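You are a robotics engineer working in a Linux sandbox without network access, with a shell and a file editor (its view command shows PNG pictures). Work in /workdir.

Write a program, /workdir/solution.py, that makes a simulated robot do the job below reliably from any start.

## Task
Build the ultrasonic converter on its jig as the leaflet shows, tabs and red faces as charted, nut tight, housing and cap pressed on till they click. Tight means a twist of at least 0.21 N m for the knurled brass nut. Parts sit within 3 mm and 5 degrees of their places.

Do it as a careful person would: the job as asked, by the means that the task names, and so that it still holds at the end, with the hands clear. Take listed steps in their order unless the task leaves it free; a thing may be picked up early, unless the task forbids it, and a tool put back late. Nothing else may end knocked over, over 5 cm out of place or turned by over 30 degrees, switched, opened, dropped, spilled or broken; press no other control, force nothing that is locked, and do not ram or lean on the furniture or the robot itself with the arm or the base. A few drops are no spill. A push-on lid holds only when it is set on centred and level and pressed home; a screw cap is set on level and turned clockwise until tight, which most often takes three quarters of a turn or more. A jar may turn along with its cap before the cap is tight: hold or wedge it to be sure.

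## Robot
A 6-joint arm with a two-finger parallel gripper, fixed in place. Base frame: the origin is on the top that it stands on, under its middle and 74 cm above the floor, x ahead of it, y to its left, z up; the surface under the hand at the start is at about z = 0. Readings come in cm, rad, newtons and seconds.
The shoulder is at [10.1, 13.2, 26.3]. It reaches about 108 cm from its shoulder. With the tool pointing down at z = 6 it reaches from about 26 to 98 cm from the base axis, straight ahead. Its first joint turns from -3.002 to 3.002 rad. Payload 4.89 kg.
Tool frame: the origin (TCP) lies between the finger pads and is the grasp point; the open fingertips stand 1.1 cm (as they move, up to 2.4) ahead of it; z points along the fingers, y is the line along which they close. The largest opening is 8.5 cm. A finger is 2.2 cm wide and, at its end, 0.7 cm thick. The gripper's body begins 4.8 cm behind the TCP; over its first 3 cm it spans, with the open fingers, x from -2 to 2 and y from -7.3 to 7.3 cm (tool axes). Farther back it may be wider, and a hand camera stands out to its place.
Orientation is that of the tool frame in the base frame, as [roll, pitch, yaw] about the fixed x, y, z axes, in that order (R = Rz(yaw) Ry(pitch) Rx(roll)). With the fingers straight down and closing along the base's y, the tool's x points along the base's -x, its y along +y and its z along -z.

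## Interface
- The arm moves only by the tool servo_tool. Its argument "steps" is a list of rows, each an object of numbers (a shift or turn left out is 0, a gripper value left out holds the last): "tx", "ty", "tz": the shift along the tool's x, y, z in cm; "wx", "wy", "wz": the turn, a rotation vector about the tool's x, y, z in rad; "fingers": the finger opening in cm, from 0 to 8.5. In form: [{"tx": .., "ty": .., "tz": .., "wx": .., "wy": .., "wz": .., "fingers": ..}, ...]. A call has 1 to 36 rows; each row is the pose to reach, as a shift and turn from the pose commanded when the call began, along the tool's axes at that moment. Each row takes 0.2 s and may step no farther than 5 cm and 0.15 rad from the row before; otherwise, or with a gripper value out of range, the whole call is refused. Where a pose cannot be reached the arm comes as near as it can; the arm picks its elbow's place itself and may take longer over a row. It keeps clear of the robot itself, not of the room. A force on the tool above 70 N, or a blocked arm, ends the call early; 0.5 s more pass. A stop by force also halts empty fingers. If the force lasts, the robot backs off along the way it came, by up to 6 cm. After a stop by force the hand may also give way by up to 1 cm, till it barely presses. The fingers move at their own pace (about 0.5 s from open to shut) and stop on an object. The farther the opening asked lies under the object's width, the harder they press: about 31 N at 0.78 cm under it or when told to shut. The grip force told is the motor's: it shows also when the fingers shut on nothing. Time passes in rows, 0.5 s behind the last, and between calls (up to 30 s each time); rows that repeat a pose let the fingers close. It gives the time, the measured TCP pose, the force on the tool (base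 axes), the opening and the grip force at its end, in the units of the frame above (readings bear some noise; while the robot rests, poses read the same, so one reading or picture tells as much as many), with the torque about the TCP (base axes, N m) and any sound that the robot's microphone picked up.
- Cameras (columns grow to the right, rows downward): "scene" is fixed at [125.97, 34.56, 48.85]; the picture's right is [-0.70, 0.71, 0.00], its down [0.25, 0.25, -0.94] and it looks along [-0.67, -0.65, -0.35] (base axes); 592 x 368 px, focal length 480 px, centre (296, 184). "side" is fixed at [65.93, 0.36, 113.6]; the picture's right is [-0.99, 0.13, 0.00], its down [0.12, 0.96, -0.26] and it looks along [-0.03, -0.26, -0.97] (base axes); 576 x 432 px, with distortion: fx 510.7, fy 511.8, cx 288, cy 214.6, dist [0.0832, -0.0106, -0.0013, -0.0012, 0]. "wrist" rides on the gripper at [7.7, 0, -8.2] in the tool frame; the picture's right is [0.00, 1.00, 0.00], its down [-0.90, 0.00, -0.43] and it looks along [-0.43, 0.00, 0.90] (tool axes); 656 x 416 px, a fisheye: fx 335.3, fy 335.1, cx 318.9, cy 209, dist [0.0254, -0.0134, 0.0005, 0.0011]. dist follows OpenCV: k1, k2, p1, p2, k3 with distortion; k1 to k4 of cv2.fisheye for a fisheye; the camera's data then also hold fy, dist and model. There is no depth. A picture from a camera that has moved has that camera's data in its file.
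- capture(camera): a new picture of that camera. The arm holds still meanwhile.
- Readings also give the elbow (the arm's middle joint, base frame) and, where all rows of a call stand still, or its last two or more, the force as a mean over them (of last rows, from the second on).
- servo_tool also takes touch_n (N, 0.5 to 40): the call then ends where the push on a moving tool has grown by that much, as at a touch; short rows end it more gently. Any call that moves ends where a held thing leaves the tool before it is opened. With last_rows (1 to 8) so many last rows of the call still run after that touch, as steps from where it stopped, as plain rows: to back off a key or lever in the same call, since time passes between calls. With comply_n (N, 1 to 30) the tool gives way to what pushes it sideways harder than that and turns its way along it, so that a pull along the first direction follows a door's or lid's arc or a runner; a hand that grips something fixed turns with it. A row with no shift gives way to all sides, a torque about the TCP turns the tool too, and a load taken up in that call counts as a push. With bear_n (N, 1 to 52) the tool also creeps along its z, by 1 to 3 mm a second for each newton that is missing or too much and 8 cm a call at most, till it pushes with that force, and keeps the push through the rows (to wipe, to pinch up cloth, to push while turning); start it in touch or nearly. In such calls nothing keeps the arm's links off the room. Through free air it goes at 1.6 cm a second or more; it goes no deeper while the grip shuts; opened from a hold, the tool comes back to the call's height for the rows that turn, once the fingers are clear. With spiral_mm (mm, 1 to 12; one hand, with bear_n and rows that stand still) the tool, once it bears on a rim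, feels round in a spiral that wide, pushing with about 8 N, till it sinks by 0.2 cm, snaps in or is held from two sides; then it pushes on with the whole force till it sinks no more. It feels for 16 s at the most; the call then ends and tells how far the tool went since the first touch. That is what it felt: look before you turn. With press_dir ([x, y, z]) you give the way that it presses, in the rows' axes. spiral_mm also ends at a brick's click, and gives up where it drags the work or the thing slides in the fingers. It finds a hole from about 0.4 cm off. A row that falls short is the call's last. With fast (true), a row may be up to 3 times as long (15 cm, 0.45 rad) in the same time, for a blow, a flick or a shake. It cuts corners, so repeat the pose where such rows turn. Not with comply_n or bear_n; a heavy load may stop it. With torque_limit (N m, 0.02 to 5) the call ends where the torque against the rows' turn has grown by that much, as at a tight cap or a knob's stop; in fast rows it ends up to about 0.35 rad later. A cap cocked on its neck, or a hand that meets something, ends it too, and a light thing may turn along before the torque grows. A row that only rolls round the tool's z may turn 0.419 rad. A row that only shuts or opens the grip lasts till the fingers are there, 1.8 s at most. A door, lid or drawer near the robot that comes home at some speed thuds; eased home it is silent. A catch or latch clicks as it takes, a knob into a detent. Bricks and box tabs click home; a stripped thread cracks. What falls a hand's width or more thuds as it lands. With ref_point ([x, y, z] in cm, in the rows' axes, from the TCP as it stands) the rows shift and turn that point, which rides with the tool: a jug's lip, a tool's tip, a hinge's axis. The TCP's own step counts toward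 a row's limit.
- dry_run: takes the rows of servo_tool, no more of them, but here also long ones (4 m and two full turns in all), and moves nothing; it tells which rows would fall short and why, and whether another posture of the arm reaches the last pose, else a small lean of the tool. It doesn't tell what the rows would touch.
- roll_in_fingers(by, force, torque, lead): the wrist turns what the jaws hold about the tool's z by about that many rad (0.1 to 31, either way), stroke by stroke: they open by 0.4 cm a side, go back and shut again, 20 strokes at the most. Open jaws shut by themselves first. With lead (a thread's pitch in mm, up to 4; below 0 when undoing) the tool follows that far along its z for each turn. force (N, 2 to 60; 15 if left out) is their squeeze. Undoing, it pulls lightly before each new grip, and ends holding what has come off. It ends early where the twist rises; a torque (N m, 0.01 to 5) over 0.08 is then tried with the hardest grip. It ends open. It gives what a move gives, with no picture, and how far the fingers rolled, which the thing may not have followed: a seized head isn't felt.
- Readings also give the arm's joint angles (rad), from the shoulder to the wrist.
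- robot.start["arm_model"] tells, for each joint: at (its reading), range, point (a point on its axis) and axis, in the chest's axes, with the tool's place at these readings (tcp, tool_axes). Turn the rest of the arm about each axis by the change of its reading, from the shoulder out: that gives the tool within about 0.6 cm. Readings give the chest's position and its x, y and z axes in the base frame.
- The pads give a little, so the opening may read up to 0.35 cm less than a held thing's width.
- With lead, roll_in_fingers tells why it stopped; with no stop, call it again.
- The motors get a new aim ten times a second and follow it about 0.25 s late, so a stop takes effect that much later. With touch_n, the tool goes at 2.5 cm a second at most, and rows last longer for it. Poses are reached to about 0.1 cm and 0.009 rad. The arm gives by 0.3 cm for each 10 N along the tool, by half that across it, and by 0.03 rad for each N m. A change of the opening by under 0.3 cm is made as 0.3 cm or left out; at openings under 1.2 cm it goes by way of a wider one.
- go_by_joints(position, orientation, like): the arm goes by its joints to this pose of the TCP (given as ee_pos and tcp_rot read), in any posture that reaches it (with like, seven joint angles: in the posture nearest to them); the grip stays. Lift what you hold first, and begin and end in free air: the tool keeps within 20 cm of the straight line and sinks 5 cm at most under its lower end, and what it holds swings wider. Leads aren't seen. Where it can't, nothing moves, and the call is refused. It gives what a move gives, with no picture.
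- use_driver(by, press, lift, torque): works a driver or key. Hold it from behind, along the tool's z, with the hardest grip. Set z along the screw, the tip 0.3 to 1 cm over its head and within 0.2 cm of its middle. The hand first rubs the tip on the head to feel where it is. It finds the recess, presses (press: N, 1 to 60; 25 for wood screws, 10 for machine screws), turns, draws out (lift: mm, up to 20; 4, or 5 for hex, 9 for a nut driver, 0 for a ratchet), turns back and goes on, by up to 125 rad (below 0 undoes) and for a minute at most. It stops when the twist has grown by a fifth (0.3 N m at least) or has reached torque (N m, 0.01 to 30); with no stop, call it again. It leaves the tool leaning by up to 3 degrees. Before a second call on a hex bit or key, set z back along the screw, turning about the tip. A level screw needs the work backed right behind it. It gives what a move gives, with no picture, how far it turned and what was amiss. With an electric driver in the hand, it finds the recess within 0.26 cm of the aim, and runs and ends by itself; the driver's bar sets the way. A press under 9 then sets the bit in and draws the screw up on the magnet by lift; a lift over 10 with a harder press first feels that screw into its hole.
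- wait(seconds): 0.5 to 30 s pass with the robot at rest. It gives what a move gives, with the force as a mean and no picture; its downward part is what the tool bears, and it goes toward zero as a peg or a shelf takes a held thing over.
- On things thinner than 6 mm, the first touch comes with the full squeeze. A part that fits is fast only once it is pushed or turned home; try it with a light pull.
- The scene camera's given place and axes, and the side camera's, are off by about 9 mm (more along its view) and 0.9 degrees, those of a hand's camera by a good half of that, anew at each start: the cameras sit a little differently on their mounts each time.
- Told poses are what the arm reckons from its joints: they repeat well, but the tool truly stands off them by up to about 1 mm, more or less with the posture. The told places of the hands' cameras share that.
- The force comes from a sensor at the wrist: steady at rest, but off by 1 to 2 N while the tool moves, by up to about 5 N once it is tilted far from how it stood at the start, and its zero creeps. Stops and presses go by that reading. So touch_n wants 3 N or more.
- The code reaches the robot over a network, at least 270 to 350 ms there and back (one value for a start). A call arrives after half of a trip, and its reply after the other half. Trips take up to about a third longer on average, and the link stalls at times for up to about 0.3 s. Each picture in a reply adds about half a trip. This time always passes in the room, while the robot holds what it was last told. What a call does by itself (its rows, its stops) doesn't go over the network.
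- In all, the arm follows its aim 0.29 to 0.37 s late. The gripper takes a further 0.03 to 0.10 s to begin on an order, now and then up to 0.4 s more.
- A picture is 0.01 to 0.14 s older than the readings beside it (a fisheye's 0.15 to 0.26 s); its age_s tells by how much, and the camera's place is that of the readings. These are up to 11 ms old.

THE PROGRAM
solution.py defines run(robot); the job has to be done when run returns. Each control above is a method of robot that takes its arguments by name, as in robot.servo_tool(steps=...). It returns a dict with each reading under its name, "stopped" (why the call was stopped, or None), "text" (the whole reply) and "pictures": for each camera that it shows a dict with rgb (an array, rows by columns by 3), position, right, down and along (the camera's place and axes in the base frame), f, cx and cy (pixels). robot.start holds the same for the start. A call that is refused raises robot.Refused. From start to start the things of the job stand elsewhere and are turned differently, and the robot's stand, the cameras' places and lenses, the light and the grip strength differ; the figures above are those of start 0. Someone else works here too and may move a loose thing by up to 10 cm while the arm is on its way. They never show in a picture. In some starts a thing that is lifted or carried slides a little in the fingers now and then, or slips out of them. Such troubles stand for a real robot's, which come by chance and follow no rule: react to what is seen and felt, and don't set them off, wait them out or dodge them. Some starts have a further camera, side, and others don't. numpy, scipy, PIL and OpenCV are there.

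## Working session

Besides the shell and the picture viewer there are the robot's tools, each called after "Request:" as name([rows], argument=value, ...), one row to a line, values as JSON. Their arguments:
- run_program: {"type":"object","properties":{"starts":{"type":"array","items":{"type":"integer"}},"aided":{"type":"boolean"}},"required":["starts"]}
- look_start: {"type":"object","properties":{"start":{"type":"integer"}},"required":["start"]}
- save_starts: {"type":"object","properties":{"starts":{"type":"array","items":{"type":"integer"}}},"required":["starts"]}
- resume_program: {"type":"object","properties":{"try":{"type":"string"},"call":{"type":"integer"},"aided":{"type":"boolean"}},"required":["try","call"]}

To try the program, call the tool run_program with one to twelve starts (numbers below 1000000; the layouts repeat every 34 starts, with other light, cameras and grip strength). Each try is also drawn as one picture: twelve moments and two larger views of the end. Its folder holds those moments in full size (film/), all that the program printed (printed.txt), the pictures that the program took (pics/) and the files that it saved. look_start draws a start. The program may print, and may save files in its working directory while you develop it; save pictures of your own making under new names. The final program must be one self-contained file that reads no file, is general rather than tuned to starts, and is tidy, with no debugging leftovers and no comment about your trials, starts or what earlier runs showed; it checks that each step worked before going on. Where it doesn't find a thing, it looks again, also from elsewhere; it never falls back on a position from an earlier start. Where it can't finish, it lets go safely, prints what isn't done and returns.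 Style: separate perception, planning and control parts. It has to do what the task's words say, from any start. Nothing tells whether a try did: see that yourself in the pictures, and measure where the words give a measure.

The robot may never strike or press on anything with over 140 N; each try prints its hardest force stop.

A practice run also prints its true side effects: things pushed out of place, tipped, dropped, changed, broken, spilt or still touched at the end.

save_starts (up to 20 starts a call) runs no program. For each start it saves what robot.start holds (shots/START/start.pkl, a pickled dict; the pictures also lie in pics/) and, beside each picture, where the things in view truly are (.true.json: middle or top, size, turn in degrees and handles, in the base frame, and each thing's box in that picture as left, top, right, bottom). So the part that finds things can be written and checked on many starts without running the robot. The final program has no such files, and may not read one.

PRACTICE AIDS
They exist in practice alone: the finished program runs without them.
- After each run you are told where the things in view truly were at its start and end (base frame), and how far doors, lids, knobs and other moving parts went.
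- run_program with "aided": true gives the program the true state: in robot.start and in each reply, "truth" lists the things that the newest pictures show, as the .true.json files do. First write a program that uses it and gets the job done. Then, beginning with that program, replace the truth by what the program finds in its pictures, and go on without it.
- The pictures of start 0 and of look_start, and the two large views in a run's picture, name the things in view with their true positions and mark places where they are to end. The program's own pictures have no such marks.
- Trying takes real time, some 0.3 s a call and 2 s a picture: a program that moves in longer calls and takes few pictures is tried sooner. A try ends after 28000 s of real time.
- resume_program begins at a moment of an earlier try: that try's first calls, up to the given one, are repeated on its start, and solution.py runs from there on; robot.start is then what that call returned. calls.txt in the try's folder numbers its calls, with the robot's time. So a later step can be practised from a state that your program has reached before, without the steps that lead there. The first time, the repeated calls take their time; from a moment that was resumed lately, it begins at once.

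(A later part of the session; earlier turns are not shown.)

```bash
cd /workdir/dev; ls; ls src; wc -l src/*.py; cat mk.sh; grep -n "TAB_SLACK\|TAB_LEAD" -r src
```

```text
b221.pkl
base.py
benches.pkl
build.sh
c0.py
c1.py
c10.py
c11.py
c12.py
c13.py
c14.py
c2.py
c3.py
c4.py
c5.py
c6.py
c7.py
c8.py
c9.py
cache
calls.py
cam0.py
carries.pkl
cases.py
chk.py
cs
d1.py
d2.py
d3.py
d4.py
d5.py
d6.py
d7.py
dev_wrap.py
dr.py
drill.py
drill2.py
e1.py
e10.py
e11.py
e2.py
e3.py
e4.py
e5.py
e6.py
e7.py
e8.py
e9.py
ed.py
edge_washer.pkl
exp1.py
exp1a.py
exp1b.py
exp1c.py
exp2.py
exp3.py
exp4.py
exp5.py
f1.py
f2.py
f3.py
f4.py
f5.py
f6.pkl
f6.py
f7.py
f8.py
f9.py
fit0.py
g1.py
g2.py
g3.pkl
g3.py
g4.pkl
g4.py
g5.py
g6.py
g7.py
g8.py
h1.py
h2.py
h3.py
h4.py
h5.py
h6.py
h7.py
h8.py
h9.py
held.pkl
jig0.pkl
jig1.pkl
jigs.pkl
k1.py
k10.py
k11.py
k12.py
k13.py
k14.py
k15.py
k16.py
k17.py
k18.py
k2.py
k3.py
k4.py
k5.py
k6.py
k7.py
k8.py
k9.py
lib.py
m1.py
m2.py
m3.py
m4.py
m5.py
m6.py
mk.sh
mkres.py
mont.py
o1
o2
p.py
p1.py
p2.py
part0.py
pr.sh
res.py
sleeves.pkl
slips.pkl
sol.py
src
src_017
src_021
src_029
t1.py
t2.py
t3.py
t4.py
tags.py
truth0.py
x1.py
a_head.py
b_sizes.py
c_view.py
d_edges.py
e_jig.py
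f_parts.py
g_bench.py
m_arm.py
n_grasp.py
p_control.py
r_look.py
s_job.py
   109 src/a_head.py
   293 src/b_sizes.py
   189 src/c_view.py
   122 src/d_edges.py
   100 src/e_jig.py
   327 src/f_parts.py
    84 src/g_bench.py
   190 src/m_arm.py
   341 src/n_grasp.py
   107 src/p_control.py
   159 src/r_look.py
   353 src/s_job.py
  2374 total
#!/bin/bash
cd /workdir/dev; cat src/*.py > sol.py; cat sol.py dev_wrap.py $@ > ../solution.py; python -c "import sol"
src/b_sizes.py:73:TAB_LEAD = 0.012    # tightening the nut drags the tabs clockwise, so they are set this much the other way
src/b_sizes.py:74:LEFT, RIGHT = np.pi + TAB_LEAD, TAB_LEAD
src/s_job.py:169:TAB_SLACK = np.radians(3.1)
src/s_job.py:338:            and (step.tab is None or abs(wrap(thing.pose.yaw - seat.yaw)) < TAB_SLACK))
```

```bash
cd /workdir/dev; cat src/a_head.py src/b_sizes.py
```

```text
"""Build the ultrasonic converter on its jig.

The file has five parts: the sizes of the things, perception (pictures to
places), planning (places to arm poses and paths), control (poses to robot
calls), and the job, which goes through the leaflet's steps and checks each.

Lengths are in cm, angles in rad, forces in N.  The jig's frame has its origin
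on the bench under the bolt, x towards LIVE (right) and y towards the leaflet.
"""
from dataclasses import dataclass, field, replace
from functools import cached_property, lru_cache, partial
from itertools import islice

import cv2
import numpy as np
from scipy.optimize import least_squares
from scipy.spatial.transform import Rotation

UP = np.array([0.0, 0.0, 1.0])


class Trouble(Exception):
    """A step did not work out."""


class Snagged(Trouble):
    """The held part does not go where it should."""


class UpsideDown(Snagged):
    """The nut's thread takes only one way up, and it is held the other way."""


class Dropped(Trouble):
    """The held part has left the fingers."""


def unit(v):
    v = np.asarray(v, float)
    return v / (np.linalg.norm(v, axis=-1, keepdims=True) + 1e-12)


def turn(rotvec):
    return Rotation.from_rotvec(rotvec).as_matrix()


def heading(angle):
    """Level unit vector(s) at this angle from the x axis."""
    return np.stack([np.cos(angle), np.sin(angle), np.zeros_like(angle, float)], -1)


def bearing(v):
    return np.arctan2(v[1], v[0])


def wrap(angle):
    return (angle + np.pi) % (2 * np.pi) - np.pi


def level_gap(a, b):
    return float(np.hypot(a[0] - b[0], a[1] - b[1]))


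def largest(v):
    """The largest of each three."""
    return np.maximum(np.maximum(v[..., 0], v[..., 1]), v[..., 2])


def grid(xs, ys, zs):
    return np.stack(np.meshgrid(xs, ys, zs), -1).reshape(-1, 3).astype(float)


@dataclass
class Pose:
    """A frame: its origin and its axes (as columns) in the frame that holds it."""
    p: np.ndarray
    R: np.ndarray = field(default_factory=lambda: np.eye(3))

    @staticmethod
    def level(p, yaw=0.0):
        return Pose(np.array(p, float), turn(yaw * UP))

    @property
    def yaw(self):
        return bearing(self.R[:, 0])

    @property
    def axis(self):
        return self.R[:, 2]

    def out(self, points):
        return self.p + np.asarray(points, float) @ self.R.T

    def into(self, points):
        return (np.asarray(points, float) - self.p) @ self.R

    def __matmul__(self, other):
        return Pose(self.out(other.p), self.R @ other.R)

    def inverse(self):
        return Pose(-self.p @ self.R, self.R.T)

    def shifted(self, by):
        return Pose(self.p + by, self.R)

    def angle_to(self, other):
        return float(Rotation.from_matrix(self.R.T @ other.R).magnitude())


# ----------------------------------------------------------------------------
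# The things
# ----------------------------------------------------------------------------

# The jig: plate, labels and block as half sizes and height; the round steps of
# the front mass as radius and height.
PLATE = (7.9, 5.4, 1.2)
LABEL = (3.6, 7.6, 1.3)
BLOCK = (3.25, 3.25, 4.17)
STEPS = ((3.0, 4.8), (2.55, 5.2), (1.89, 6.0))
SCREW = (6.8, 4.3, 0.55, 1.6)   # the heads in the plate's corners: x, y, radius, height
SEAT = STEPS[-1][1]
BOLT_RADIUS, BOLT_TIP_RADIUS, BOLT_TOP = 0.485, 0.39, 13.01

BOARD = (9.2, 6.2, 1.05)    # half length, half width, height
PEG_LEVEL = 2.0             # the parts on a board rest this high
TAB = (2.4, 0.5, 1.2)       # an electrode's tab: reach, half width, height
CONNECTOR = (0.54, 1.3)     # on the housing: radius, length
FLANGE = (0.97, 0.1)        # round the connector: radius, height
RING_FACE = (0.88, 1.79)    # the painted band on a ring
CARD = (21.0, 26.5, 0.47)   # leaflet and chart: half width, height, lean


@dataclass(frozen=True)
class Kind:
    """A round part.  `grip` is the height of the fingertips over its foot when it is held.

    A plain one looks the same either way up; a closed one has no hole in its top."""
    name: str
    radius: float
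    bore: float
    height: float
    grip: float
    plain: bool = False
    closed: bool = False
    bevel: float = 0.0

    @property
    def tipping(self):
        """The lean beyond which it falls on its side."""
        return float(np.arctan2(self.radius, self.height / 2))


SLEEVE = Kind("sleeve", 0.71, 0.5, 2.9, 1.6, plain=True)
ELECTRODE = Kind("electrode", 1.9, 0.75, 0.1, -0.3)
RING = Kind("piezo ring", 1.9, 0.75, 0.65, 0.05)
MASS = Kind("back mass", 1.9, 0.55, 2.2, 0.5, plain=True, bevel=0.08)
WASHER = Kind("washer", 1.2, 0.55, 0.25, -0.25, plain=True)
NUT = Kind("nut", 1.39, 0.54, 1.2, 0.25, plain=True, bevel=0.05)
HOUSING = Kind("housing", 2.85, 2.6, 9.0, 5.4, closed=True, bevel=0.2)
CAP = Kind("cap", 0.89, 0.6, 1.55, 0.4, closed=True, bevel=0.1)
ON_PEGS = (SLEEVE, ELECTRODE, RING, WASHER)
FASTENED = (NUT, HOUSING, CAP)
FLIPPED = np.diag([1.0, -1.0, -1.0])


@dataclass(frozen=True)
class Step:
    """A step of the leaflet: the height of the part's foot, and how the chart has it turned."""
    name: str
    kind: Kind
    foot: float
    face: int = 1
    tab: float = None

    @property
    def seat(self):
        """The part's place in the jig's frame."""
        pose = Pose.level([0, 0, self.foot + self.kind.height / 2], self.tab or 0.0)
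        return Pose(pose.p, FLIPPED) if self.face < 0 else pose


TAB_LEAD = 0.012    # tightening the nut drags the tabs clockwise, so they are set this much the other way
LEFT, RIGHT = np.pi + TAB_LEAD, TAB_LEAD
RED_UP, RED_DOWN, EITHER = 1, -1, 0
LEAFLET = (Step("sleeve", SLEEVE, SEAT, EITHER),
           Step("electrode 1", ELECTRODE, SEAT, tab=LEFT), Step("ring 1", RING, 6.1, RED_UP),
           Step("electrode 2", ELECTRODE, 6.75, tab=RIGHT), Step("ring 2", RING, 6.85, RED_DOWN),
           Step("electrode 3", ELECTRODE, 7.5, tab=LEFT), Step("ring 3", RING, 7.6, RED_UP),
           Step("electrode 4", ELECTRODE, 8.25, tab=RIGHT), Step("ring 4", RING, 8.35, RED_DOWN),
           Step("back mass", MASS, 9.0, EITHER), Step("washer", WASHER, 11.2, EITHER), Step("nut", NUT, 11.4, EITHER),
           Step("housing", HOUSING, STEPS[0][1]), Step("cap", CAP, 14.0))


@dataclass
class Box:
    pose: Pose
    half: np.ndarray

    @staticmethod
    def between(frame, low, high):
        low, high = np.array(low, float), np.array(high, float)
        return Box(frame @ Pose((low + high) / 2), (high - low) / 2)

    def distance(self, points):
        return _outside(np.abs(self.pose.into(points)) - self.half)

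    def hides(self, eye, points, margin=0.0):
        return crosses_box(self.pose.into(eye), self.pose.into(points), -self.half - margin, self.half + margin)


@dataclass
class Cylinder:
    pose: Pose
    radius: float
    half: float

    @staticmethod
    def between(frame, radius, low, high):
        return Cylinder(frame @ Pose((low + high) / 2 * UP), radius, (high - low) / 2)

    def distance(self, points):
        local = self.pose.into(points)
        return _outside(np.stack([np.hypot(local[..., 0], local[..., 1]) - self.radius,
                                  np.abs(local[..., 2]) - self.half], -1))

    def hides(self, eye, points, margin=0.0):
        start = self.pose.into(eye)
        step = self.pose.into(points) - start
        a = (step[..., :2] ** 2).sum(-1) + 1e-12
        b = step[..., :2] @ start[:2] / a
        root = np.sqrt(np.maximum(b * b - (start[:2] @ start[:2] - (self.radius + margin) ** 2) / a, 0))
        rate = np.where(np.abs(step[..., 2]) < 1e-9, 1e-9, step[..., 2])
        middle, half = -start[2] / rate, (self.half + margin) / np.abs(rate)
        enter, leave = np.maximum(-b - root, middle - half), np.minimum(-b + root, middle + half)
        return (enter < leave) & (enter < 1) & (leave > 0)


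def crosses_box(start, ends, low, high):
    """Whether the lines from one point to many others pass through a box."""
    step = ends - start
    step = np.where(np.abs(step) < 1e-9, 1e-9, step)
    a, b = (low - start) / step, (high - start) / step
    enter, leave = largest(np.minimum(a, b)), -largest(-np.maximum(a, b))
    return (enter < leave) & (enter < 1) & (leave > 0)


def in_sight(eye, points, solids, margin=0.0):
    """Which points no solid hides from the eye."""
    seen = np.ones(np.shape(points)[:-1], bool)
    for solid in solids:
        seen &= ~solid.hides(eye, points, margin)
    return seen


def nearest(solids, points, radii=0.0):
    """The least gap of points, or of balls round them, to the solids and the bench."""
    gaps = [(points[:, 2] - radii).min()] + [(solid.distance(points) - radii).min() for solid in solids]
    return float(min(gaps))


def _outside(excess):
    return np.linalg.norm(np.maximum(excess, 0), axis=-1) + np.minimum(excess.max(-1), 0)


@dataclass(eq=False)
class Thing:
    """A part and where it is.  Its frame lies in the middle of its round body; z points to a
    ring's red face, the housing's connector or the cap's top; x points to an electrode's tab."""
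    kind: Kind
    pose: Pose

    @property
    def lying(self):
        return bool(abs(self.pose.axis[2]) < 0.5)

    @property
    def foot(self):
        """The height of its lowest point."""
        rise = abs(self.pose.axis[2])
        return self.pose.p[2] - rise * self.kind.height / 2 - np.sqrt(max(1 - rise ** 2, 0)) * self.kind.radius

    @property
    def lean(self):
        return float(np.arccos(min(abs(self.pose.axis[2]), 1)))

    @property
    def on_bolt(self):
        return bool(SEAT - 0.5 < self.foot < BOLT_TOP + 2)

    @property
    def points(self):
        """Points on the rims and along the middles of its round bodies."""
        around = np.vstack([heading(np.linspace(0, 2 * np.pi, 12, endpoint=False)), np.zeros(3)])
        return np.vstack([solid.pose.out(solid.radius * around + z * UP) for solid in self.solids()
                          if isinstance(solid, Cylinder) for z in (-solid.half, 0, solid.half)])

    def at(self, pose):
        return Thing(self.kind, pose)

    def flipped(self):
        return self.at(self.pose @ Pose(np.zeros(3), FLIPPED))

    def is_way_up(self, step):
        return not self.lying and self.pose.axis[2] * step.face >= 0

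    def solids(self):
        half = self.kind.height / 2
        solids = [Cylinder(self.pose, self.kind.radius, half)]
        if self.kind is ELECTRODE:
            solids.append(Box.between(self.pose, (TAB[0] - 0.5, -TAB[1], 0), (TAB[0], TAB[1], TAB[2])))
        if self.kind is HOUSING:
            solids.append(Cylinder.between(self.pose, CONNECTOR[0], half, half + CONNECTOR[1]))
        return solids


# The stand of the robot: its plate, its foot and its post.
STAND = [Box.between(Pose(np.zeros(3)), (-12, -22, 7), (15.5, 13, 10)),
         Cylinder.between(Pose(np.zeros(3)), 10, 0, 7),
         Cylinder.between(Pose(np.array([-8, -17.5, 0])), 3.5, 10, 120)]


def screw_heads(jig):
    x, y, radius, top = SCREW
    return [Cylinder.between(jig @ Pose(corner), radius, PLATE[2], top) for corner in grid([-x, x], [-y, y], 0)]


def jig_solids(jig):
    solids = [Box.between(jig, (-x, -y, 0), (x, y, z)) for x, y, z in (PLATE, BLOCK)]
    return solids + [Cylinder.between(jig, r, 0, z) for r, z in STEPS + ((BOLT_RADIUS, BOLT_TOP),)]


@dataclass
class Bench:
    """What is known to stand on the bench."""
    jig: Pose = None
    boards: list = field(default_factory=list)
    pegs: list = field(default_factory=list)
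    cards: list = field(default_factory=list)
    loose: list = field(default_factory=list)
    built: list = field(default_factory=list)

    def covers(self, points, margin=0.0):
        """Which spots lie on a board or on the jig's plate, or within the margin of one."""
        slabs = [(board, BOARD) for board in self.boards] + [(self.jig, PLATE)]
        return np.any([(np.abs(slab.into(points))[..., :2] < np.add(size[:2], margin)).all(-1) for slab, size in slabs], 0)

    def levels(self, point):
        """The heights at which a part may rest squarely at this spot."""
        for board in self.boards:
            if (np.abs(board.into(point))[:2] < BOARD[:2]).all():
                return [BOARD[2], PEG_LEVEL]
        return [PLATE[2] if self.covers(point) else 0.0]

    def is_taken(self, thing):
        """Whether a known part or, for the washer, its likeness in a bare peg is at this thing's place."""
        pegs = [peg.pose.p + peg.half * UP for peg in self.pegs if thing.kind is WASHER and peg.radius > 1]
        return (any(np.linalg.norm(t.pose.p - thing.pose.p) < 0.6 * t.kind.radius for t in self.loose)
                or any(np.linalg.norm(top - thing.pose.p) < 0.4 for top in pegs))

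    def misfit(self, thing):
        """How far a supposed part would reach into something else, or float over it."""
        solids = self.solids() + STAND
        middles = np.array([solid.pose.p for solid in solids])
        gap = min(nearest(solids, thing.points), thing.solids()[0].distance(middles).min())
        return -gap if gap < 0 else gap / 2

    def without(self, thing):
        return replace(self, loose=[other for other in self.loose if other is not thing])

    def fixtures(self):
        """The solids that may hide a loose part."""
        return replace(self, loose=[], pegs=[], boards=[]).solids() + STAND

    def solids(self):
        x, y, z = BOARD
        width, height, lean = CARD
        solids = [] if self.jig is None else jig_solids(self.jig)
        solids += [Box.between(board, (-x, -y, 0), (x, y, z)) for board in self.boards] + self.pegs
        for card in self.cards:
            face = card @ Pose(np.zeros(3), turn([-lean, 0, 0]))
            solids.append(Box.between(face, (-width, 0, 0), (width, 20, height / np.cos(lean))))
        return solids + [solid for thing in self.loose + self.built for solid in thing.solids()]


def fingertip(opening):
    """How far the fingertips stand ahead of the TCP."""
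    return float(np.interp(opening, [0, 1.35, 2.55, 3.8, 5.1, 6.0, 7.3, 8.5],
                           [2.40, 2.43, 2.38, 2.27, 2.07, 1.90, 1.55, 1.10]))


def finger_boxes(opening):
    """Pads, finger backs, links and body of the gripper, as boxes in the tool frame."""
    tip, half = fingertip(opening), opening / 2
    right = [((-1.1, half, tip - 3.8), (1.1, half + 0.7, tip)),
             ((-0.8, half + 0.6, tip - 3.8), (0.8, half + 1.5, tip - 0.6)),
             ((-1.4, half, tip - 5.6), (1.4, half + 3.0, tip - 3.8)),
             ((-2.0, 0.0, -9.0), (2.0, max(6.4, half + 3.1), -4.8))]
    boxes = [(np.array(low), np.array(high)) for low, high in right]
    flip = np.array([1, -1, 1])
    return boxes + [(np.minimum(a * flip, b * flip), np.maximum(a * flip, b * flip)) for a, b in boxes]
```

```bash
cd /workdir/dev; cat src/s_job.py src/p_control.py
```

```text
# ----------------------------------------------------------------------------
# The job: fetching parts
# ----------------------------------------------------------------------------

class Fetcher(Scout):
    """Takes parts and sets them down."""

    def __init__(self, robot):
        super().__init__(robot)
        self.last_seen = None

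    def fetch(self, step):
        """Take a part so that it can go on its seat."""
        failed = []
        for _ in range(14):
            things = self._stock(step)
            plans = (p for p in plan_handling(self.bench, things, step) if not any(map(p.grasp.is_like, failed)))
            plan = next((p for p in islice(plans, 16) if self.travel(backed(p.grasp.tool, STANDOFF), p.grasp.opening)), None)
            if plan is None:
                self._drag(things[0])
            elif self._is_there(plan.thing):
                grasp = plan.grasp.following(plan.thing)
                if not self._take(plan.thing, grasp):
                    failed.append(grasp)
                elif plan.parking is None:
                    return
                else:
                    self.park(step, plan.parking(self.grasp))
        raise Trouble("it could not be taken")

    def _drag(self, thing):
        """Draw a part that can't be gripped towards open ground, under the shut fingertips."""
        if thing.on_bolt:
            raise Trouble("the hand can't get at it")
        hand = self.hand
        for tool, pull in islice(plan_drags(self.bench.without(thing), thing), 6):
            if self.travel(backed(tool, STANDOFF), 0.0):
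                if (hand.straight(backed(tool, 1.5), touch_n=6)
                        and not hand.straight(tool.shifted(-thing.lean * thing.kind.radius * UP - 0.4 * UP), 0.15, touch_n=4)):
                    hand.shift(pull - 0.1 * UP, 0.5, touch_n=15)
                hand.straight(backed(hand.pose, STANDOFF))
                break
        self._lose(thing)

    def _stock(self, step):
        """The loose parts that will do for a step, the handiest first; missing ones are looked for."""
        bench = self.bench
        if self.last_seen is not None or not any(t.kind is step.kind for t in bench.loose):
            around, self.last_seen = bench.jig.p if self.last_seen is None else self.last_seen, None
            self.search({step.kind}, [], around, 8)
        things = [t for t in bench.loose if t.kind is step.kind]
        if not things:
            raise Trouble("it was not found")
        things.sort(key=lambda t: (not t.is_way_up(step), t.lean))
        return [t for t in things if t.on_bolt] or things

    def _lose(self, thing):
        self.bench.loose.remove(thing)
        self.last_seen = thing.pose.p

    def _is_there(self, thing):
        """Look at a part again from where the hand stands off; tells whether it is about where it was."""
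        if thing.on_bolt:
            return True
        sighting = confirm(self.look(), thing, self.bench)
        if sighting.score < 0.7 * SURE:
            self._lose(thing)
            return False
        before, thing.pose = thing.pose, sighting.thing.pose
        return np.linalg.norm(thing.pose.p - before.p) + 3 * thing.pose.angle_to(before) < 0.8

    def reach_in(self, tool):
        """Bring the open fingers round a part; tells whether they got there."""
        hand = self.hand
        if hand.straight(backed(tool, 2.5), touch_n=8) and not hand.straight(tool, 0.3, touch_n=5):
            hand.shift(0.2 * UP)
        return np.linalg.norm(hand.pose.p - tool.p) < 0.4

    def _grip(self, thing, width):
        """Shut the fingers on a part; tells whether they hold it."""
        hand = self.hand
        try:
            if thing.kind is WASHER and thing.foot < PEG_LEVEL - 0.3 and thing.lean < 0.1:
                return hand.pinch(width) and hand.holds(width)
            hand.fingers(width - (0.9 if thing.kind is HOUSING else 0.5))
        except Dropped:
            return False
        return hand.holds(width)

    def _take(self, thing, grasp):
        hand = self.hand
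        if not (self.reach_in(grasp.tool) and self._grip(thing, grasp.width)):
            hand.fingers(grasp.opening)
            hand.straight(backed(grasp.tool, STANDOFF))
            self._lose(thing)
            if thing.on_bolt:
                raise Dropped("it could not be gripped")
            return False
        self.bench.loose.remove(thing)
        load = hand.pose.inverse() @ grasp.tool @ grasp.load.pose
        shift = (grasp.load.pose.p - load.p) * [0, 1, 0]
        self.grasp = replace(grasp, load=thing.at(load.shifted(shift)))
        hand.follow(line(hand.pose, grasp.way_out[0], 0.5) + line(*grasp.way_out, 2))
        return True

    def check_load(self):
        """Look at the held part and note how it lies in the fingers; gives the view."""
        if not self.hand.holds(self.grasp.width):
            raise Dropped("it is no longer in the fingers")
        view = self.look()
        self.held = fit_held(view, self.held)
        return view

    @property
    def held(self):
        return self.grasp.load.at(self.hand.pose @ self.grasp.load.pose)

    @held.setter
    def held(self, thing):
        self.grasp = replace(self.grasp, load=thing.at(self.hand.pose.inverse() @ thing.pose))

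    def let_go(self):
        self.hand.fingers(self.grasp.opening)
        thing, self.grasp = self.held, None
        return thing

    def note_drop(self):
        """Open the fingers, in case the part still hangs in them, and draw back from where it fell."""
        hand = self.hand
        if self.grasp is not None:
            self.last_seen = self.let_go().pose.p * [1, 1, 0]
        if hand.pose.p[2] < 9:
            hand.straight(backed(hand.pose, 5), touch_n=8)

    def park(self, step, tilts=()):
        """Set the held part down gently on a free spot: with the tool at one of the tilts, else the way up that it is."""
        hand = self.hand
        places = (place for choice in (tilts, level_tilts(self.held, self.grasp))
                  for place in islice(find_parkings(self.bench, self.grasp, choice, step), 6))
        place = next((p for p in places if self.travel(holding(self.grasp.load, p).shifted(3 * UP))), None)
        if place is None:
            raise Trouble("there is no way to a free spot")
        self.check_load()
        tool = holding(self.grasp.load, place)
        hand.straight(tool.shifted(0.8 * UP), touch_n=6)
        thing = self.lower(tool.p[2] - 0.5, 0.08)
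        if thing.lean < 0.1 or (thing.lean > 1.45 and thing.kind.height > 1):
            self.bench.loose.append(levelled(thing, self.bench))
        else:
            self.last_seen = thing.pose.p

    def lower(self, height, step):
        """Lower the held part till it touches, let go and draw back; gives the part."""
        hand = self.hand
        hand.shift((height - hand.pose.p[2]) * UP, step, touch_n=3)
        hand.shift(0.12 * UP)
        thing = self.let_go()
        hand.straight(backed(hand.pose, STANDOFF), 1.5)
        return thing


# ----------------------------------------------------------------------------
# The job: building
# ----------------------------------------------------------------------------

PITCH = 0.15            # of the bolt's thread
THREAD_START = 12.4     # the nut's foot, set on the bolt but not yet turned
TIGHT = 0.33            # N m
TAB_SLACK = np.radians(3.1)
PUSHES = {HOUSING: (20, 30, 42), CAP: (14, 20, 28)}


class Builder(Fetcher):
    """Goes through the leaflet's steps."""

    def do(self, step):
        """Bring a part to its seat and see that it is home; take it off and try again if it is not."""
        for _ in range(8):
            try:
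                fastened = self._bring(step)
            except Dropped as trouble:
                print(f"{step.name}: {trouble}")
                self.note_drop()
                fastened = False
            if self.last_seen is not None and level_gap(self.last_seen, self.bench.jig.p) > 8:
                continue
            thing, home = self._inspect(step, fastened)
            if step.kind in FASTENED and not home and thing is not None and sits_square(thing, step):
                thing, home = self._inspect(step, self._fasten(step, thing))
            self.last_seen = self.bench.jig.p if thing is None else None
            if home:
                self.bench.built.append(Thing(step.kind, self.bench.jig @ step.seat))
                return
            self.bench.loose += [] if thing is None else [thing]
        raise Trouble("it did not go home")

    def _bring(self, step):
        """Fetch a part and set it on; tells whether it clicked or got tight."""
        fit = {NUT: self._screw_on, HOUSING: self._press_on, CAP: self._press_on}.get(step.kind, self._stack)
        for _ in range(3):
            self.fetch(step)
            for _ in range(2):
                seat = plan_fitting(self.bench, self.grasp, step) if fits_on(step, self.grasp, 0.2) else None
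                try:
                    if seat is not None:
                        return fit(step, seat, self._aim(step, seat))
                except Snagged as trouble:
                    print(f"{step.name}: {trouble}")
                    self.hand.shift(max(0.0, step.foot + hover_rise(step) - self.held.foot) * UP, 0.4, touch_n=14)
                    self.check_load()
                    if isinstance(trouble, UpsideDown):
                        step = replace(step, face=1)
                        self.held = self.held.flipped() if self.held.is_way_up(step) else self.held
            self.park(step)
        raise Trouble("it could not be set on")

    def _aim(self, step, seat):
        """Hover over the seat and look; gives the tool pose that has the held part right on it."""
        rise = hover_rise(step) * UP
        tool = holding(self.grasp.load, self.bench.jig @ seat)
        if not self.travel(tool.shifted(rise + 1.5 * UP)):
            raise Snagged("there is no way to the jig")
        for _ in range(3):
            self.hand.straight(tool.shifted(rise), touch_n=8)
            view = self.check_load()
            before, tool = tool, holding(self.grasp.load, find_seat(view, self.bench, self.held, step) @ seat)
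            if before.angle_to(tool) > 0.2:
                raise Snagged("it has turned in the fingers")
            if level_gap(before.p, tool.p) < 0.3 and before.angle_to(tool) < 0.05:
                break
        return tool

    def _thread_on(self, step, seat, tool):
        """Feel the part over the bolt's tip and the sleeve's rim, and down to where it is let go."""
        hand = self.hand
        end = THREAD_START - step.foot if step.kind is NUT else release_gap(self.grasp, seat)
        ledges = [BOLT_TOP] + [SEAT + SLEEVE.height] * (step.kind in (ELECTRODE, RING))
        for ledge in np.array(ledges) - step.foot:
            hand.straight(tool.shifted((ledge + 0.3) * UP), 0.5, touch_n=4)
            touch = tool.p[2] + ledge
            nudge = hand.feel_down(tool.shifted(max(ledge - 0.5, end) * UP), 0.07, 3.5, ceiling=touch + 0.2)
            if nudge is None:
                self.held = self.held.at(self.held.pose.shifted(-np.clip(hand.pose.p[2] - touch, 0, 1) * UP))
                raise Snagged("it does not go on the bolt")
            tool = tool.shifted(nudge)
        if hand.feel_down(tool.shifted(end * UP), 0.2, 9, 0.25) is None:
            raise Snagged("it does not go down the bolt")

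    def _stack(self, step, seat, tool):
        self._thread_on(step, seat, tool)
        self.let_go()
        return False

    def _screw_on(self, step, seat, tool):
        self._thread_on(step, seat, tool)
        self.hand.shift(-0.9 * UP, 0.1, touch_n=4)
        if self.held.foot < THREAD_START - 0.6:
            raise UpsideDown("it slides over the thread")
        return self._tighten(step, self.let_go().foot)

    def _tighten(self, step, foot):
        """Turn down the nut that is between the open fingers, keeping upright over the bolt."""
        hand = self.hand
        seated = self.bench.jig.out((step.foot + NUT.grip + fingertip(2 * NUT.radius)) * UP)
        rise = foot - step.foot
        for _ in range(6):
            hand.straight(Pose(seated + rise * UP, pointing_down(bearing(hand.pose.R[:, 0]))), touch_n=8)
            if hand.screw(4 * np.pi, TIGHT, 10 * PITCH):
                return hand.opening > 2 * NUT.radius
            rise = max(hand.pose.p[2] - seated[2], -0.1)
        return False

    def _press_on(self, step, seat, tool):
        hand, clicks = self.hand, self.hand.clicks
        start, pace = (0.3, 0.25) if step.kind is HOUSING else (1.0, 0.07)
        hand.straight(tool.shifted((hover_rise(step) - 0.6) * UP), 0.5, touch_n=6)
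        if hand.feel_down(tool.shifted(start * UP), pace, 5) is None:
            raise Snagged("it does not go on")
        clicked = hand.clicks > clicks or hand.press_home(PUSHES[step.kind])
        self.let_go()
        return clicked

    def _fasten(self, step, thing):
        """Tighten a nut that already sits on the bolt, or press housing or cap home with the fingertips."""
        hand, thing = self.hand, thing.at(self.bench.jig @ step.seat.shifted((thing.foot - step.foot) * UP))
        for grasp in islice(find_grasps(self.bench, thing, partial(fits_on, step)), 4):
            if step.kind is NUT:
                if self.travel(backed(grasp.tool, STANDOFF), grasp.opening) and self.reach_in(grasp.tool):
                    return self._tighten(step, thing.foot)
                continue
            top = thing.pose.out((step.kind.height / 2 + CONNECTOR[1] * (step.kind is HOUSING)) * UP)
            tool = Pose(top + fingertip(0) * UP, grasp.tool.R)
            if self.travel(tool.shifted(3 * UP)):
                hand.fingers(0)
                hand.straight(tool.shifted(-0.5 * UP), 0.15, touch_n=4)
                return hand.press_home(PUSHES[step.kind])
        return False

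    def _inspect(self, step, fastened):
        """Look at the stack from up to three sides; gives the part if it is on the bolt, and whether it is home."""
        hand, bench = self.hand, self.bench
        hand.shift(max(step.foot + hover_rise(step) + 3.5 - hand.pose.p[2], 1.0) * UP, 1.5)
        seat, views = bench.jig @ step.seat, [self.look()]
        first = bearing(hand.pose.R[:, 0]) if step.tab is None else seat.yaw + 2.4
        for swing in (0.0, 1.5, 3.5):
            side = first + swing
            views += self.look_at(seat.p, 20 + step.kind.height / 2, (-0.3, -0.15, 0.0), side + np.array([0, 0.3, -0.3]))
            sighting = find_on_bolt(views, step, bench)
            thing = sighting.thing if sighting.score > 0.75 * SURE else None
            if thing is not None and is_seated(thing, step, seat, fastened):
                return thing, True
        return thing, False

    def give_up(self, step):
        """Set down what is in the fingers, on a free spot if there is a way to one."""
        try:
            if self.grasp is not None:
                self.park(step)
        except Dropped:
            self.note_drop()
        except Trouble:
            self.lower(0.0, 0.3)

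    def stand_clear(self):
        self.hand.straight(backed(self.hand.pose, 6), touch_n=8)


def sits_square(thing, step):
    """Whether a part stands level and the right way up, low enough to be fastened from there."""
    return thing.lean < 0.08 and thing.is_way_up(step) and -0.5 < thing.foot - step.foot < 1.4


def is_seated(thing, step, seat, fastened):
    """Whether a part on the bolt is as the leaflet and the chart have it."""
    if step.kind in FASTENED:
        return fastened and sits_square(thing, step) and thing.foot - step.foot < 0.4
    return (sits_square(thing, step) and thing.foot - step.foot < 0.25
            and (step.tab is None or abs(wrap(thing.pose.yaw - seat.yaw)) < TAB_SLACK))


def run(robot):
    builder = Builder(robot)
    left = list(LEAFLET)
    try:
        builder.survey()
        while left:
            builder.do(left[0])
            left.pop(0)
        print("The converter is built.")
    except (Trouble, robot.Refused) as trouble:
        print(f"Stopped at the {left[0].name}: {trouble}. Not done: {', '.join(step.name for step in left)}.")
        builder.give_up(left[0])
    builder.stand_clear()
# ----------------------------------------------------------------------------
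# Control
# ----------------------------------------------------------------------------

GIVE = 0.03     # of the arm, in cm for each N along the tool
NUDGES = [np.zeros(3)] + [size * heading(k * 2 * np.pi / 6 + offset)
                          for size, offset in ((0.08, 0.0), (0.16, 0.5)) for k in (0, 3, 1, 4, 2, 5)]


class Hand:
    """Turns poses in the base frame into the robot's calls, and keeps its last readings."""

    def __init__(self, robot):
        self.robot = robot
        self.clicks = 0
        self._note(robot.start)

    def _note(self, reply):
        self.reply = reply
        self.pose = Pose(np.array(reply["ee_pos"], float), Rotation.from_euler("xyz", reply["tcp_rot"]).as_matrix())
        self.joints = np.delete(reply["joint angles"], 2)
        self.opening = reply["grip_width"]
        self.clicks += any(sound in str(reply.get("heard")) for sound in ("snap", "click"))
        stopped = reply.get("stopped")
        if stopped and "left the tool" in stopped:
            raise Dropped("it slipped out of the fingers")
        return stopped

    def _rows(self, poses):
        rows = []
        for pose in poses:
            step = self.pose.inverse() @ pose
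            values = np.r_[step.p, Rotation.from_matrix(step.R).as_rotvec()]
            rows.append(dict(zip(("tx", "ty", "tz", "wx", "wy", "wz"), map(float, values))))
        return rows

    def follow(self, poses, opening=None, **options):
        """Go through the poses; tells whether the hand got to the last one unhindered."""
        poses = list(poses)
        while poses:
            poses = line(self.pose, poses[0], 4.9, 0.147)[:-1] + poses
            count = next((i for i, pose in enumerate(poses[:34]) if self.pose.angle_to(pose) > 2.8), 34)
            batch, poses = poses[:count], poses[count:]
            rows = self._rows(batch + batch[-1:])
            if opening is not None:
                rows[0]["fingers"] = float(np.clip(opening, 0, 8.5))
            if (self._note(self.robot.servo_tool(steps=rows, **options))
                    or np.linalg.norm(self.pose.p - batch[-1].p) > 1.0 or self.pose.angle_to(batch[-1]) > 0.06):
                return False
        return True

    def straight(self, goal, step=3.0, **options):
        return self.follow(line(self.pose, goal, step), **options)

    def shift(self, by, step=3.0, **options):
        return self.straight(self.pose.shifted(by), step, **options)

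    def feel_down(self, goal, step, touch, slack=0.15, ceiling=np.inf):
        """Lower the hand to a pose; where it snags below the ceiling, ease off and try again a little to the side.

        Gives the sideways shift with which it got there, or None."""
        for nudge in NUDGES:
            aim = goal.shifted(nudge)
            if nudge.any():
                self.shift(0.3 * UP)
                self.straight(aim.shifted((self.pose.p[2] - aim.p[2]) * UP))
            if self.straight(aim, step, touch_n=touch) or self.pose.p[2] - goal.p[2] < slack:
                return nudge
            if self.pose.p[2] > ceiling:
                break
        return None

    def fingers(self, opening):
        self._note(self.robot.servo_tool(steps=[{"fingers": float(np.clip(opening, 0, 8.5))}] * 3))

    def pinch(self, width):
        """Shut the fingers by steps on a thin thing, their tips bearing on the ground so that they don't ride over it.

        Tells whether it has bedded in the pads; else it would spring out when lifted."""
        self.fingers(width + 0.35)
        self.shift(-0.5 * UP, 0.08, touch_n=3)
        for opening in (width + 0.35, width - 0.03, width - 0.36):
            self._note(self.robot.servo_tool(steps=[{"fingers": opening}] * 3, bear_n=9))
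        return width - 0.3 < self.opening < width - 0.11

    def holds(self, width):
        return self.reply["grip_force"] > 5 and abs(self.opening - width) < 0.55

    def press_home(self, forces):
        """Push along the fingers, harder each time, till something clicks; tells whether it did."""
        clicks = self.clicks
        for force in forces:
            self._note(self.robot.servo_tool(steps=[{"tz": 0.0}] * 12, bear_n=force))
            self._note(self.robot.servo_tool(steps=[{"tz": -GIVE * abs(self.reply["contact_force"][2])}] * 2))
            if self.clicks > clicks:
                return True
        return False

    def screw(self, by, torque, lead):
        """Turn a nut in the fingers; tells whether the twist rose to the torque."""
        stopped = self._note(self.robot.roll_in_fingers(by=by, force=20, torque=torque, lead=lead))
        return "twist" in (stopped or "")

    def picture(self):
        return self.robot.capture(camera="wrist")["pictures"]["wrist"]
```

```bash
cd /workdir/dev; cat src/r_look.py; cat k3.py; ls ../runs | tail -14; ls ../runs/033_start228
```

```text
# ----------------------------------------------------------------------------
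# The job: getting about and looking
# ----------------------------------------------------------------------------

CERTAIN, SURE, DOUBTFUL = 0.62, 0.45, 0.2   # scores of a sighting


def count_near(things, thing):
    return sum(other.kind is thing.kind and level_gap(other.pose.p, thing.pose.p) < 2 for other in things)


class Scout:
    """Moves the hand through free air, and keeps the picture of the bench up to date."""

    def __init__(self, robot):
        self.hand = Hand(robot)
        self.bench = Bench()
        self.mount = None
        self.grasp = None
        self.guesses = []

    def look(self):
        return View(self.hand.picture(), self.mount, self.hand.pose, self.hand.opening)

    def travel(self, goal, opening=None):
        """Go to a pose by a free way; tells whether the hand got there."""
        width = self.hand.opening if opening is None else opening
        path = plan_path(self.hand.joints, goal, width, self.bench.solids(), self.grasp and self.grasp.load)
        return path is not None and self.hand.follow(path, opening)

    def look_at(self, target, distance, tilts=(0, 0.3, -0.3, 0.6, -0.6, 0.85), facings=None):
        """A view of a point from the handiest place, farther off if need be, in a list that is empty if there is none."""
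        for far in (1.0, 1.25, 1.5):
            for tool in find_viewpoints(self.bench, self.hand.joints, target, far * distance, tilts, facings)[:4]:
                if self.travel(tool, 8.5):
                    return [self.look()]
        return []

    def find_jig(self):
        """Look for the jig where the start pictures hint at it, else all round; then measure it."""
        hints = [hint for picture in self.hand.robot.start["pictures"].values() for hint in spot_jig(View(picture))]
        hints = [bearing(pose.p - SHOULDER) for score, pose in sorted(hints, key=lambda h: -h[0])[:2] if score > 0.6]
        for way in hints + list(np.radians([0, -45, -90, 45, 90, -115, 115])):
            lookout = Pose(SHOULDER + 38 * heading(way) + 8 * UP, pointing_down(way + np.pi, -0.2))
            if self.travel(lookout, 8.5):
                for score, rough in spot_jig(self.look())[:1]:
                    views = self._measure_jig(rough) if score > 0.72 else None
                    if views:
                        return views
        raise Trouble("the jig was not found")

    def _place_jig(self, jig):
        """Until the leaflet and the chart are measured, keep off all the bench's back."""
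        self.bench.jig = jig
        self.bench.cards = [jig @ Pose.level([x, 13, 0]) for x in (-40, 0, 40)]

    def _measure_jig(self, rough):
        self._place_jig(rough)
        views = []
        for way, (distance, tilt) in enumerate(((24, 0.0), (20, -0.3), (28, -0.3), (23, 0.15), (19, -0.15))):
            facings = rough.yaw + np.pi * (0.4 * way + np.array([0, 0.15, -0.15]))
            views += self.look_at(rough.out(5 * UP), distance, (tilt, tilt / 2), facings)
        fit = calibrate(views)
        if fit is None or fit.support < 0.55:
            return None
        self.mount = fit.mount
        for view in views:
            view.remount(fit.mount)
        self._place_jig(fit.pose)
        return views

    def survey(self):
        """Find the jig, the leaflet, the chart, the boards and the parts."""
        views = self.find_jig()
        bench = self.bench
        side = np.sign(bench.jig.into(SHOULDER)[0])
        for x, y in ((38, -2), (19, -6), (0, 0), (-19, -6), (-38, -2)):
            views += self.look_at(bench.jig.out([side * x, y, 0]), 40)
        for x in (25, -25, 0, None):
            cards = find_cards(views, bench.jig)
            if len(cards) == 2:
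                bench.cards = cards
                break
            views += [] if x is None else self.look_at(bench.jig.out([x, 10, 0]), 42)
        self.search({step.kind for step in LEAFLET}, views, bench.jig.p, 100, any_way=False)
        bench.pegs = [Cylinder.between(Pose(t.pose.p * [1, 1, 0]), max(0.8, t.kind.radius - 0.6), BOARD[2], PEG_LEVEL)
                      for t in bench.loose if t.foot > BOARD[2]] + screw_heads(bench.jig)

    def missing(self, kind):
        there = self.bench.loose + self.bench.built
        return sum(step.kind is kind for step in LEAFLET) - sum(thing.kind is kind for thing in there)

    def search(self, kinds, views, around, spread, any_way=True):
        """Look from more and more places, at first near `around`, till no part of these kinds is missing.

        Only when all the bench has been seen will a faint sighting do; one that led nowhere before counts less."""
        fresh, tried, examined = list(views), [], []
        for count in range(16):
            if fresh:
                self._place_boards(find_boards(views, self.bench))
                self._take_stock(kinds, fresh, views, any_way or count > 7, examined)
            if not any(self.missing(kind) for kind in kinds):
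                return
            tried.append(least_seen(views, self.bench, around, spread, tried))
            fresh = self.look_at(tried[-1], 32)
            views += fresh
        for sighting in sorted(examined, key=lambda s: -s.score * 0.7 ** count_near(self.guesses, s.thing)):
            thing = sighting.thing
            if sighting.score > 0.6 * SURE and self.missing(thing.kind) and not self.bench.is_taken(thing):
                self.guesses.append(thing)
                self.bench.loose.append(thing)

    def _place_boards(self, boards):
        """Note the boards; what stands on one that has been moved has gone with it."""
        bench = self.bench
        for board in boards:
            old = min(bench.boards, key=lambda b: level_gap(b.p, board.p), default=None)
            if old is None or (len(bench.boards) < 2 and level_gap(old.p, board.p) > 12):
                bench.boards.append(board)
            elif 1.2 < level_gap(old.p, board.p) < 12:
                board = Pose.level(board.p, old.yaw + wrap(2 * (board.yaw - old.yaw)) / 2)
                for item in bench.pegs + bench.loose:
                    if (np.abs(old.into(item.pose.p))[:2] < BOARD[:2]).all():
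                        item.pose = board @ old.inverse() @ item.pose
                old.p, old.R = board.p, board.R

    def _take_stock(self, kinds, fresh, views, any_way, examined):
        bench = self.bench
        sightings = [s for kind in kinds if self.missing(kind)
                     for s in find_parts(fresh, views, kind, bench, any_way, self.missing(kind))]
        for sighting in sorted(sightings, key=lambda s: -s.score):
            thing = sighting.thing
            if sighting.score < DOUBTFUL or not self.missing(thing.kind) or bench.is_taken(thing):
                continue
            if sighting.score > SURE and not any_way and thing.kind is not HOUSING:
                bench.loose.append(self._turned(thing, views))
            elif not count_near([s.thing for s in examined], thing):
                closer = self.examine(thing, any_way) or sighting
                examined += [Sighting(thing, 0.0), closer]
                if closer.score > (SURE if thing.kind is HOUSING else CERTAIN) * (1 if any_way else 0.75):
                    bench.loose.append(closer.thing)

    def examine(self, thing, any_way):
        """Look closely at a supposed part from two or three sides; gives the best sighting there, or None if it can't."""
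        distance = 21 + thing.kind.height / 2
        views = self.look_at(thing.pose.p, distance)
        for swing in (2.2, -2.2) if any_way else (2.2,):
            side = bearing(self.hand.pose.R[:, 0]) + swing + np.array([0, 0.5, -0.5])
            views += self.look_at(thing.pose.p, distance, (-0.25, 0.0, 0.6), side)
        if not views:
            return None
        best = next(iter(find_parts(views, views, thing.kind, self.bench, any_way)), Sighting(thing, 0.0))
        return Sighting(self._turned(best.thing, views), best.score)

    def _turned(self, thing, views):
        others = self.bench.fixtures()
        return with_tab(best_views(views, thing.pose.p + UP, others), thing, others).thing


from lib import *
for s in sys.argv[1:]:
    L=load(last(int(s))); V=rviews(L)
    out=[]
    for step in LEAFLET:
        if step.kind is not ELECTRODE: continue
        W=[v for v in V if v.tag.startswith(step.name+':') and '_inspect' in v.tag]
        # last inspection group
        g=[W[-1]]
        for v in W[-2::-1]:
            if g[0].index-v.index<=3: g.insert(0,v)
            else: break
        b=g[-1].bench; sg=find_on_bolt(g,step,b); seat=b.jig@step.seat
        out.append('%s n%d %.1f (%.2f)'%(step.name[-1],len(g),np.degrees(wrap(sg.thing.pose.yaw-seat.yaw)),sg.score))
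    print(s,'jig %.1f'%np.degrees(b.jig.yaw),out); del L,V
031_start221
032_start221
033_start228
033_start229
033_start230
033_start231
033_start232
033_start233
033_start234
033_start235
033_start236
033_start237
033_start238
033_start239
calls.txt
diag.txt
film
film.png
log.pkl
pics
printed.txt
solution.py
```

```bash
cd /workdir/dev; ./mk.sh; cp sol.py ../solution.py; python -m pyflakes ../solution.py 2>&1 | head; grep -n "open(\|pickle\|np.load\|imread\|imwrite\|truth\|print(" ../solution.py; grep -n -i "start [0-9]\|trial\|earlier run\|TODO\|debug" ../solution.py; md5sum ../solution.py; wc ../solution.py
```

```text
python3.13: No module named pyflakes
2203:                print(f"{step.name}: {trouble}")
2229:                    print(f"{step.name}: {trouble}")
2370:        print("The converter is built.")
2372:        print(f"Stopped at the {left[0].name}: {trouble}. Not done: {', '.join(step.name for step in left)}.")
66b68cff11e924f82c636bc33d81563a  ../solution.py
  2374  14026 112801 ../solution.py
```

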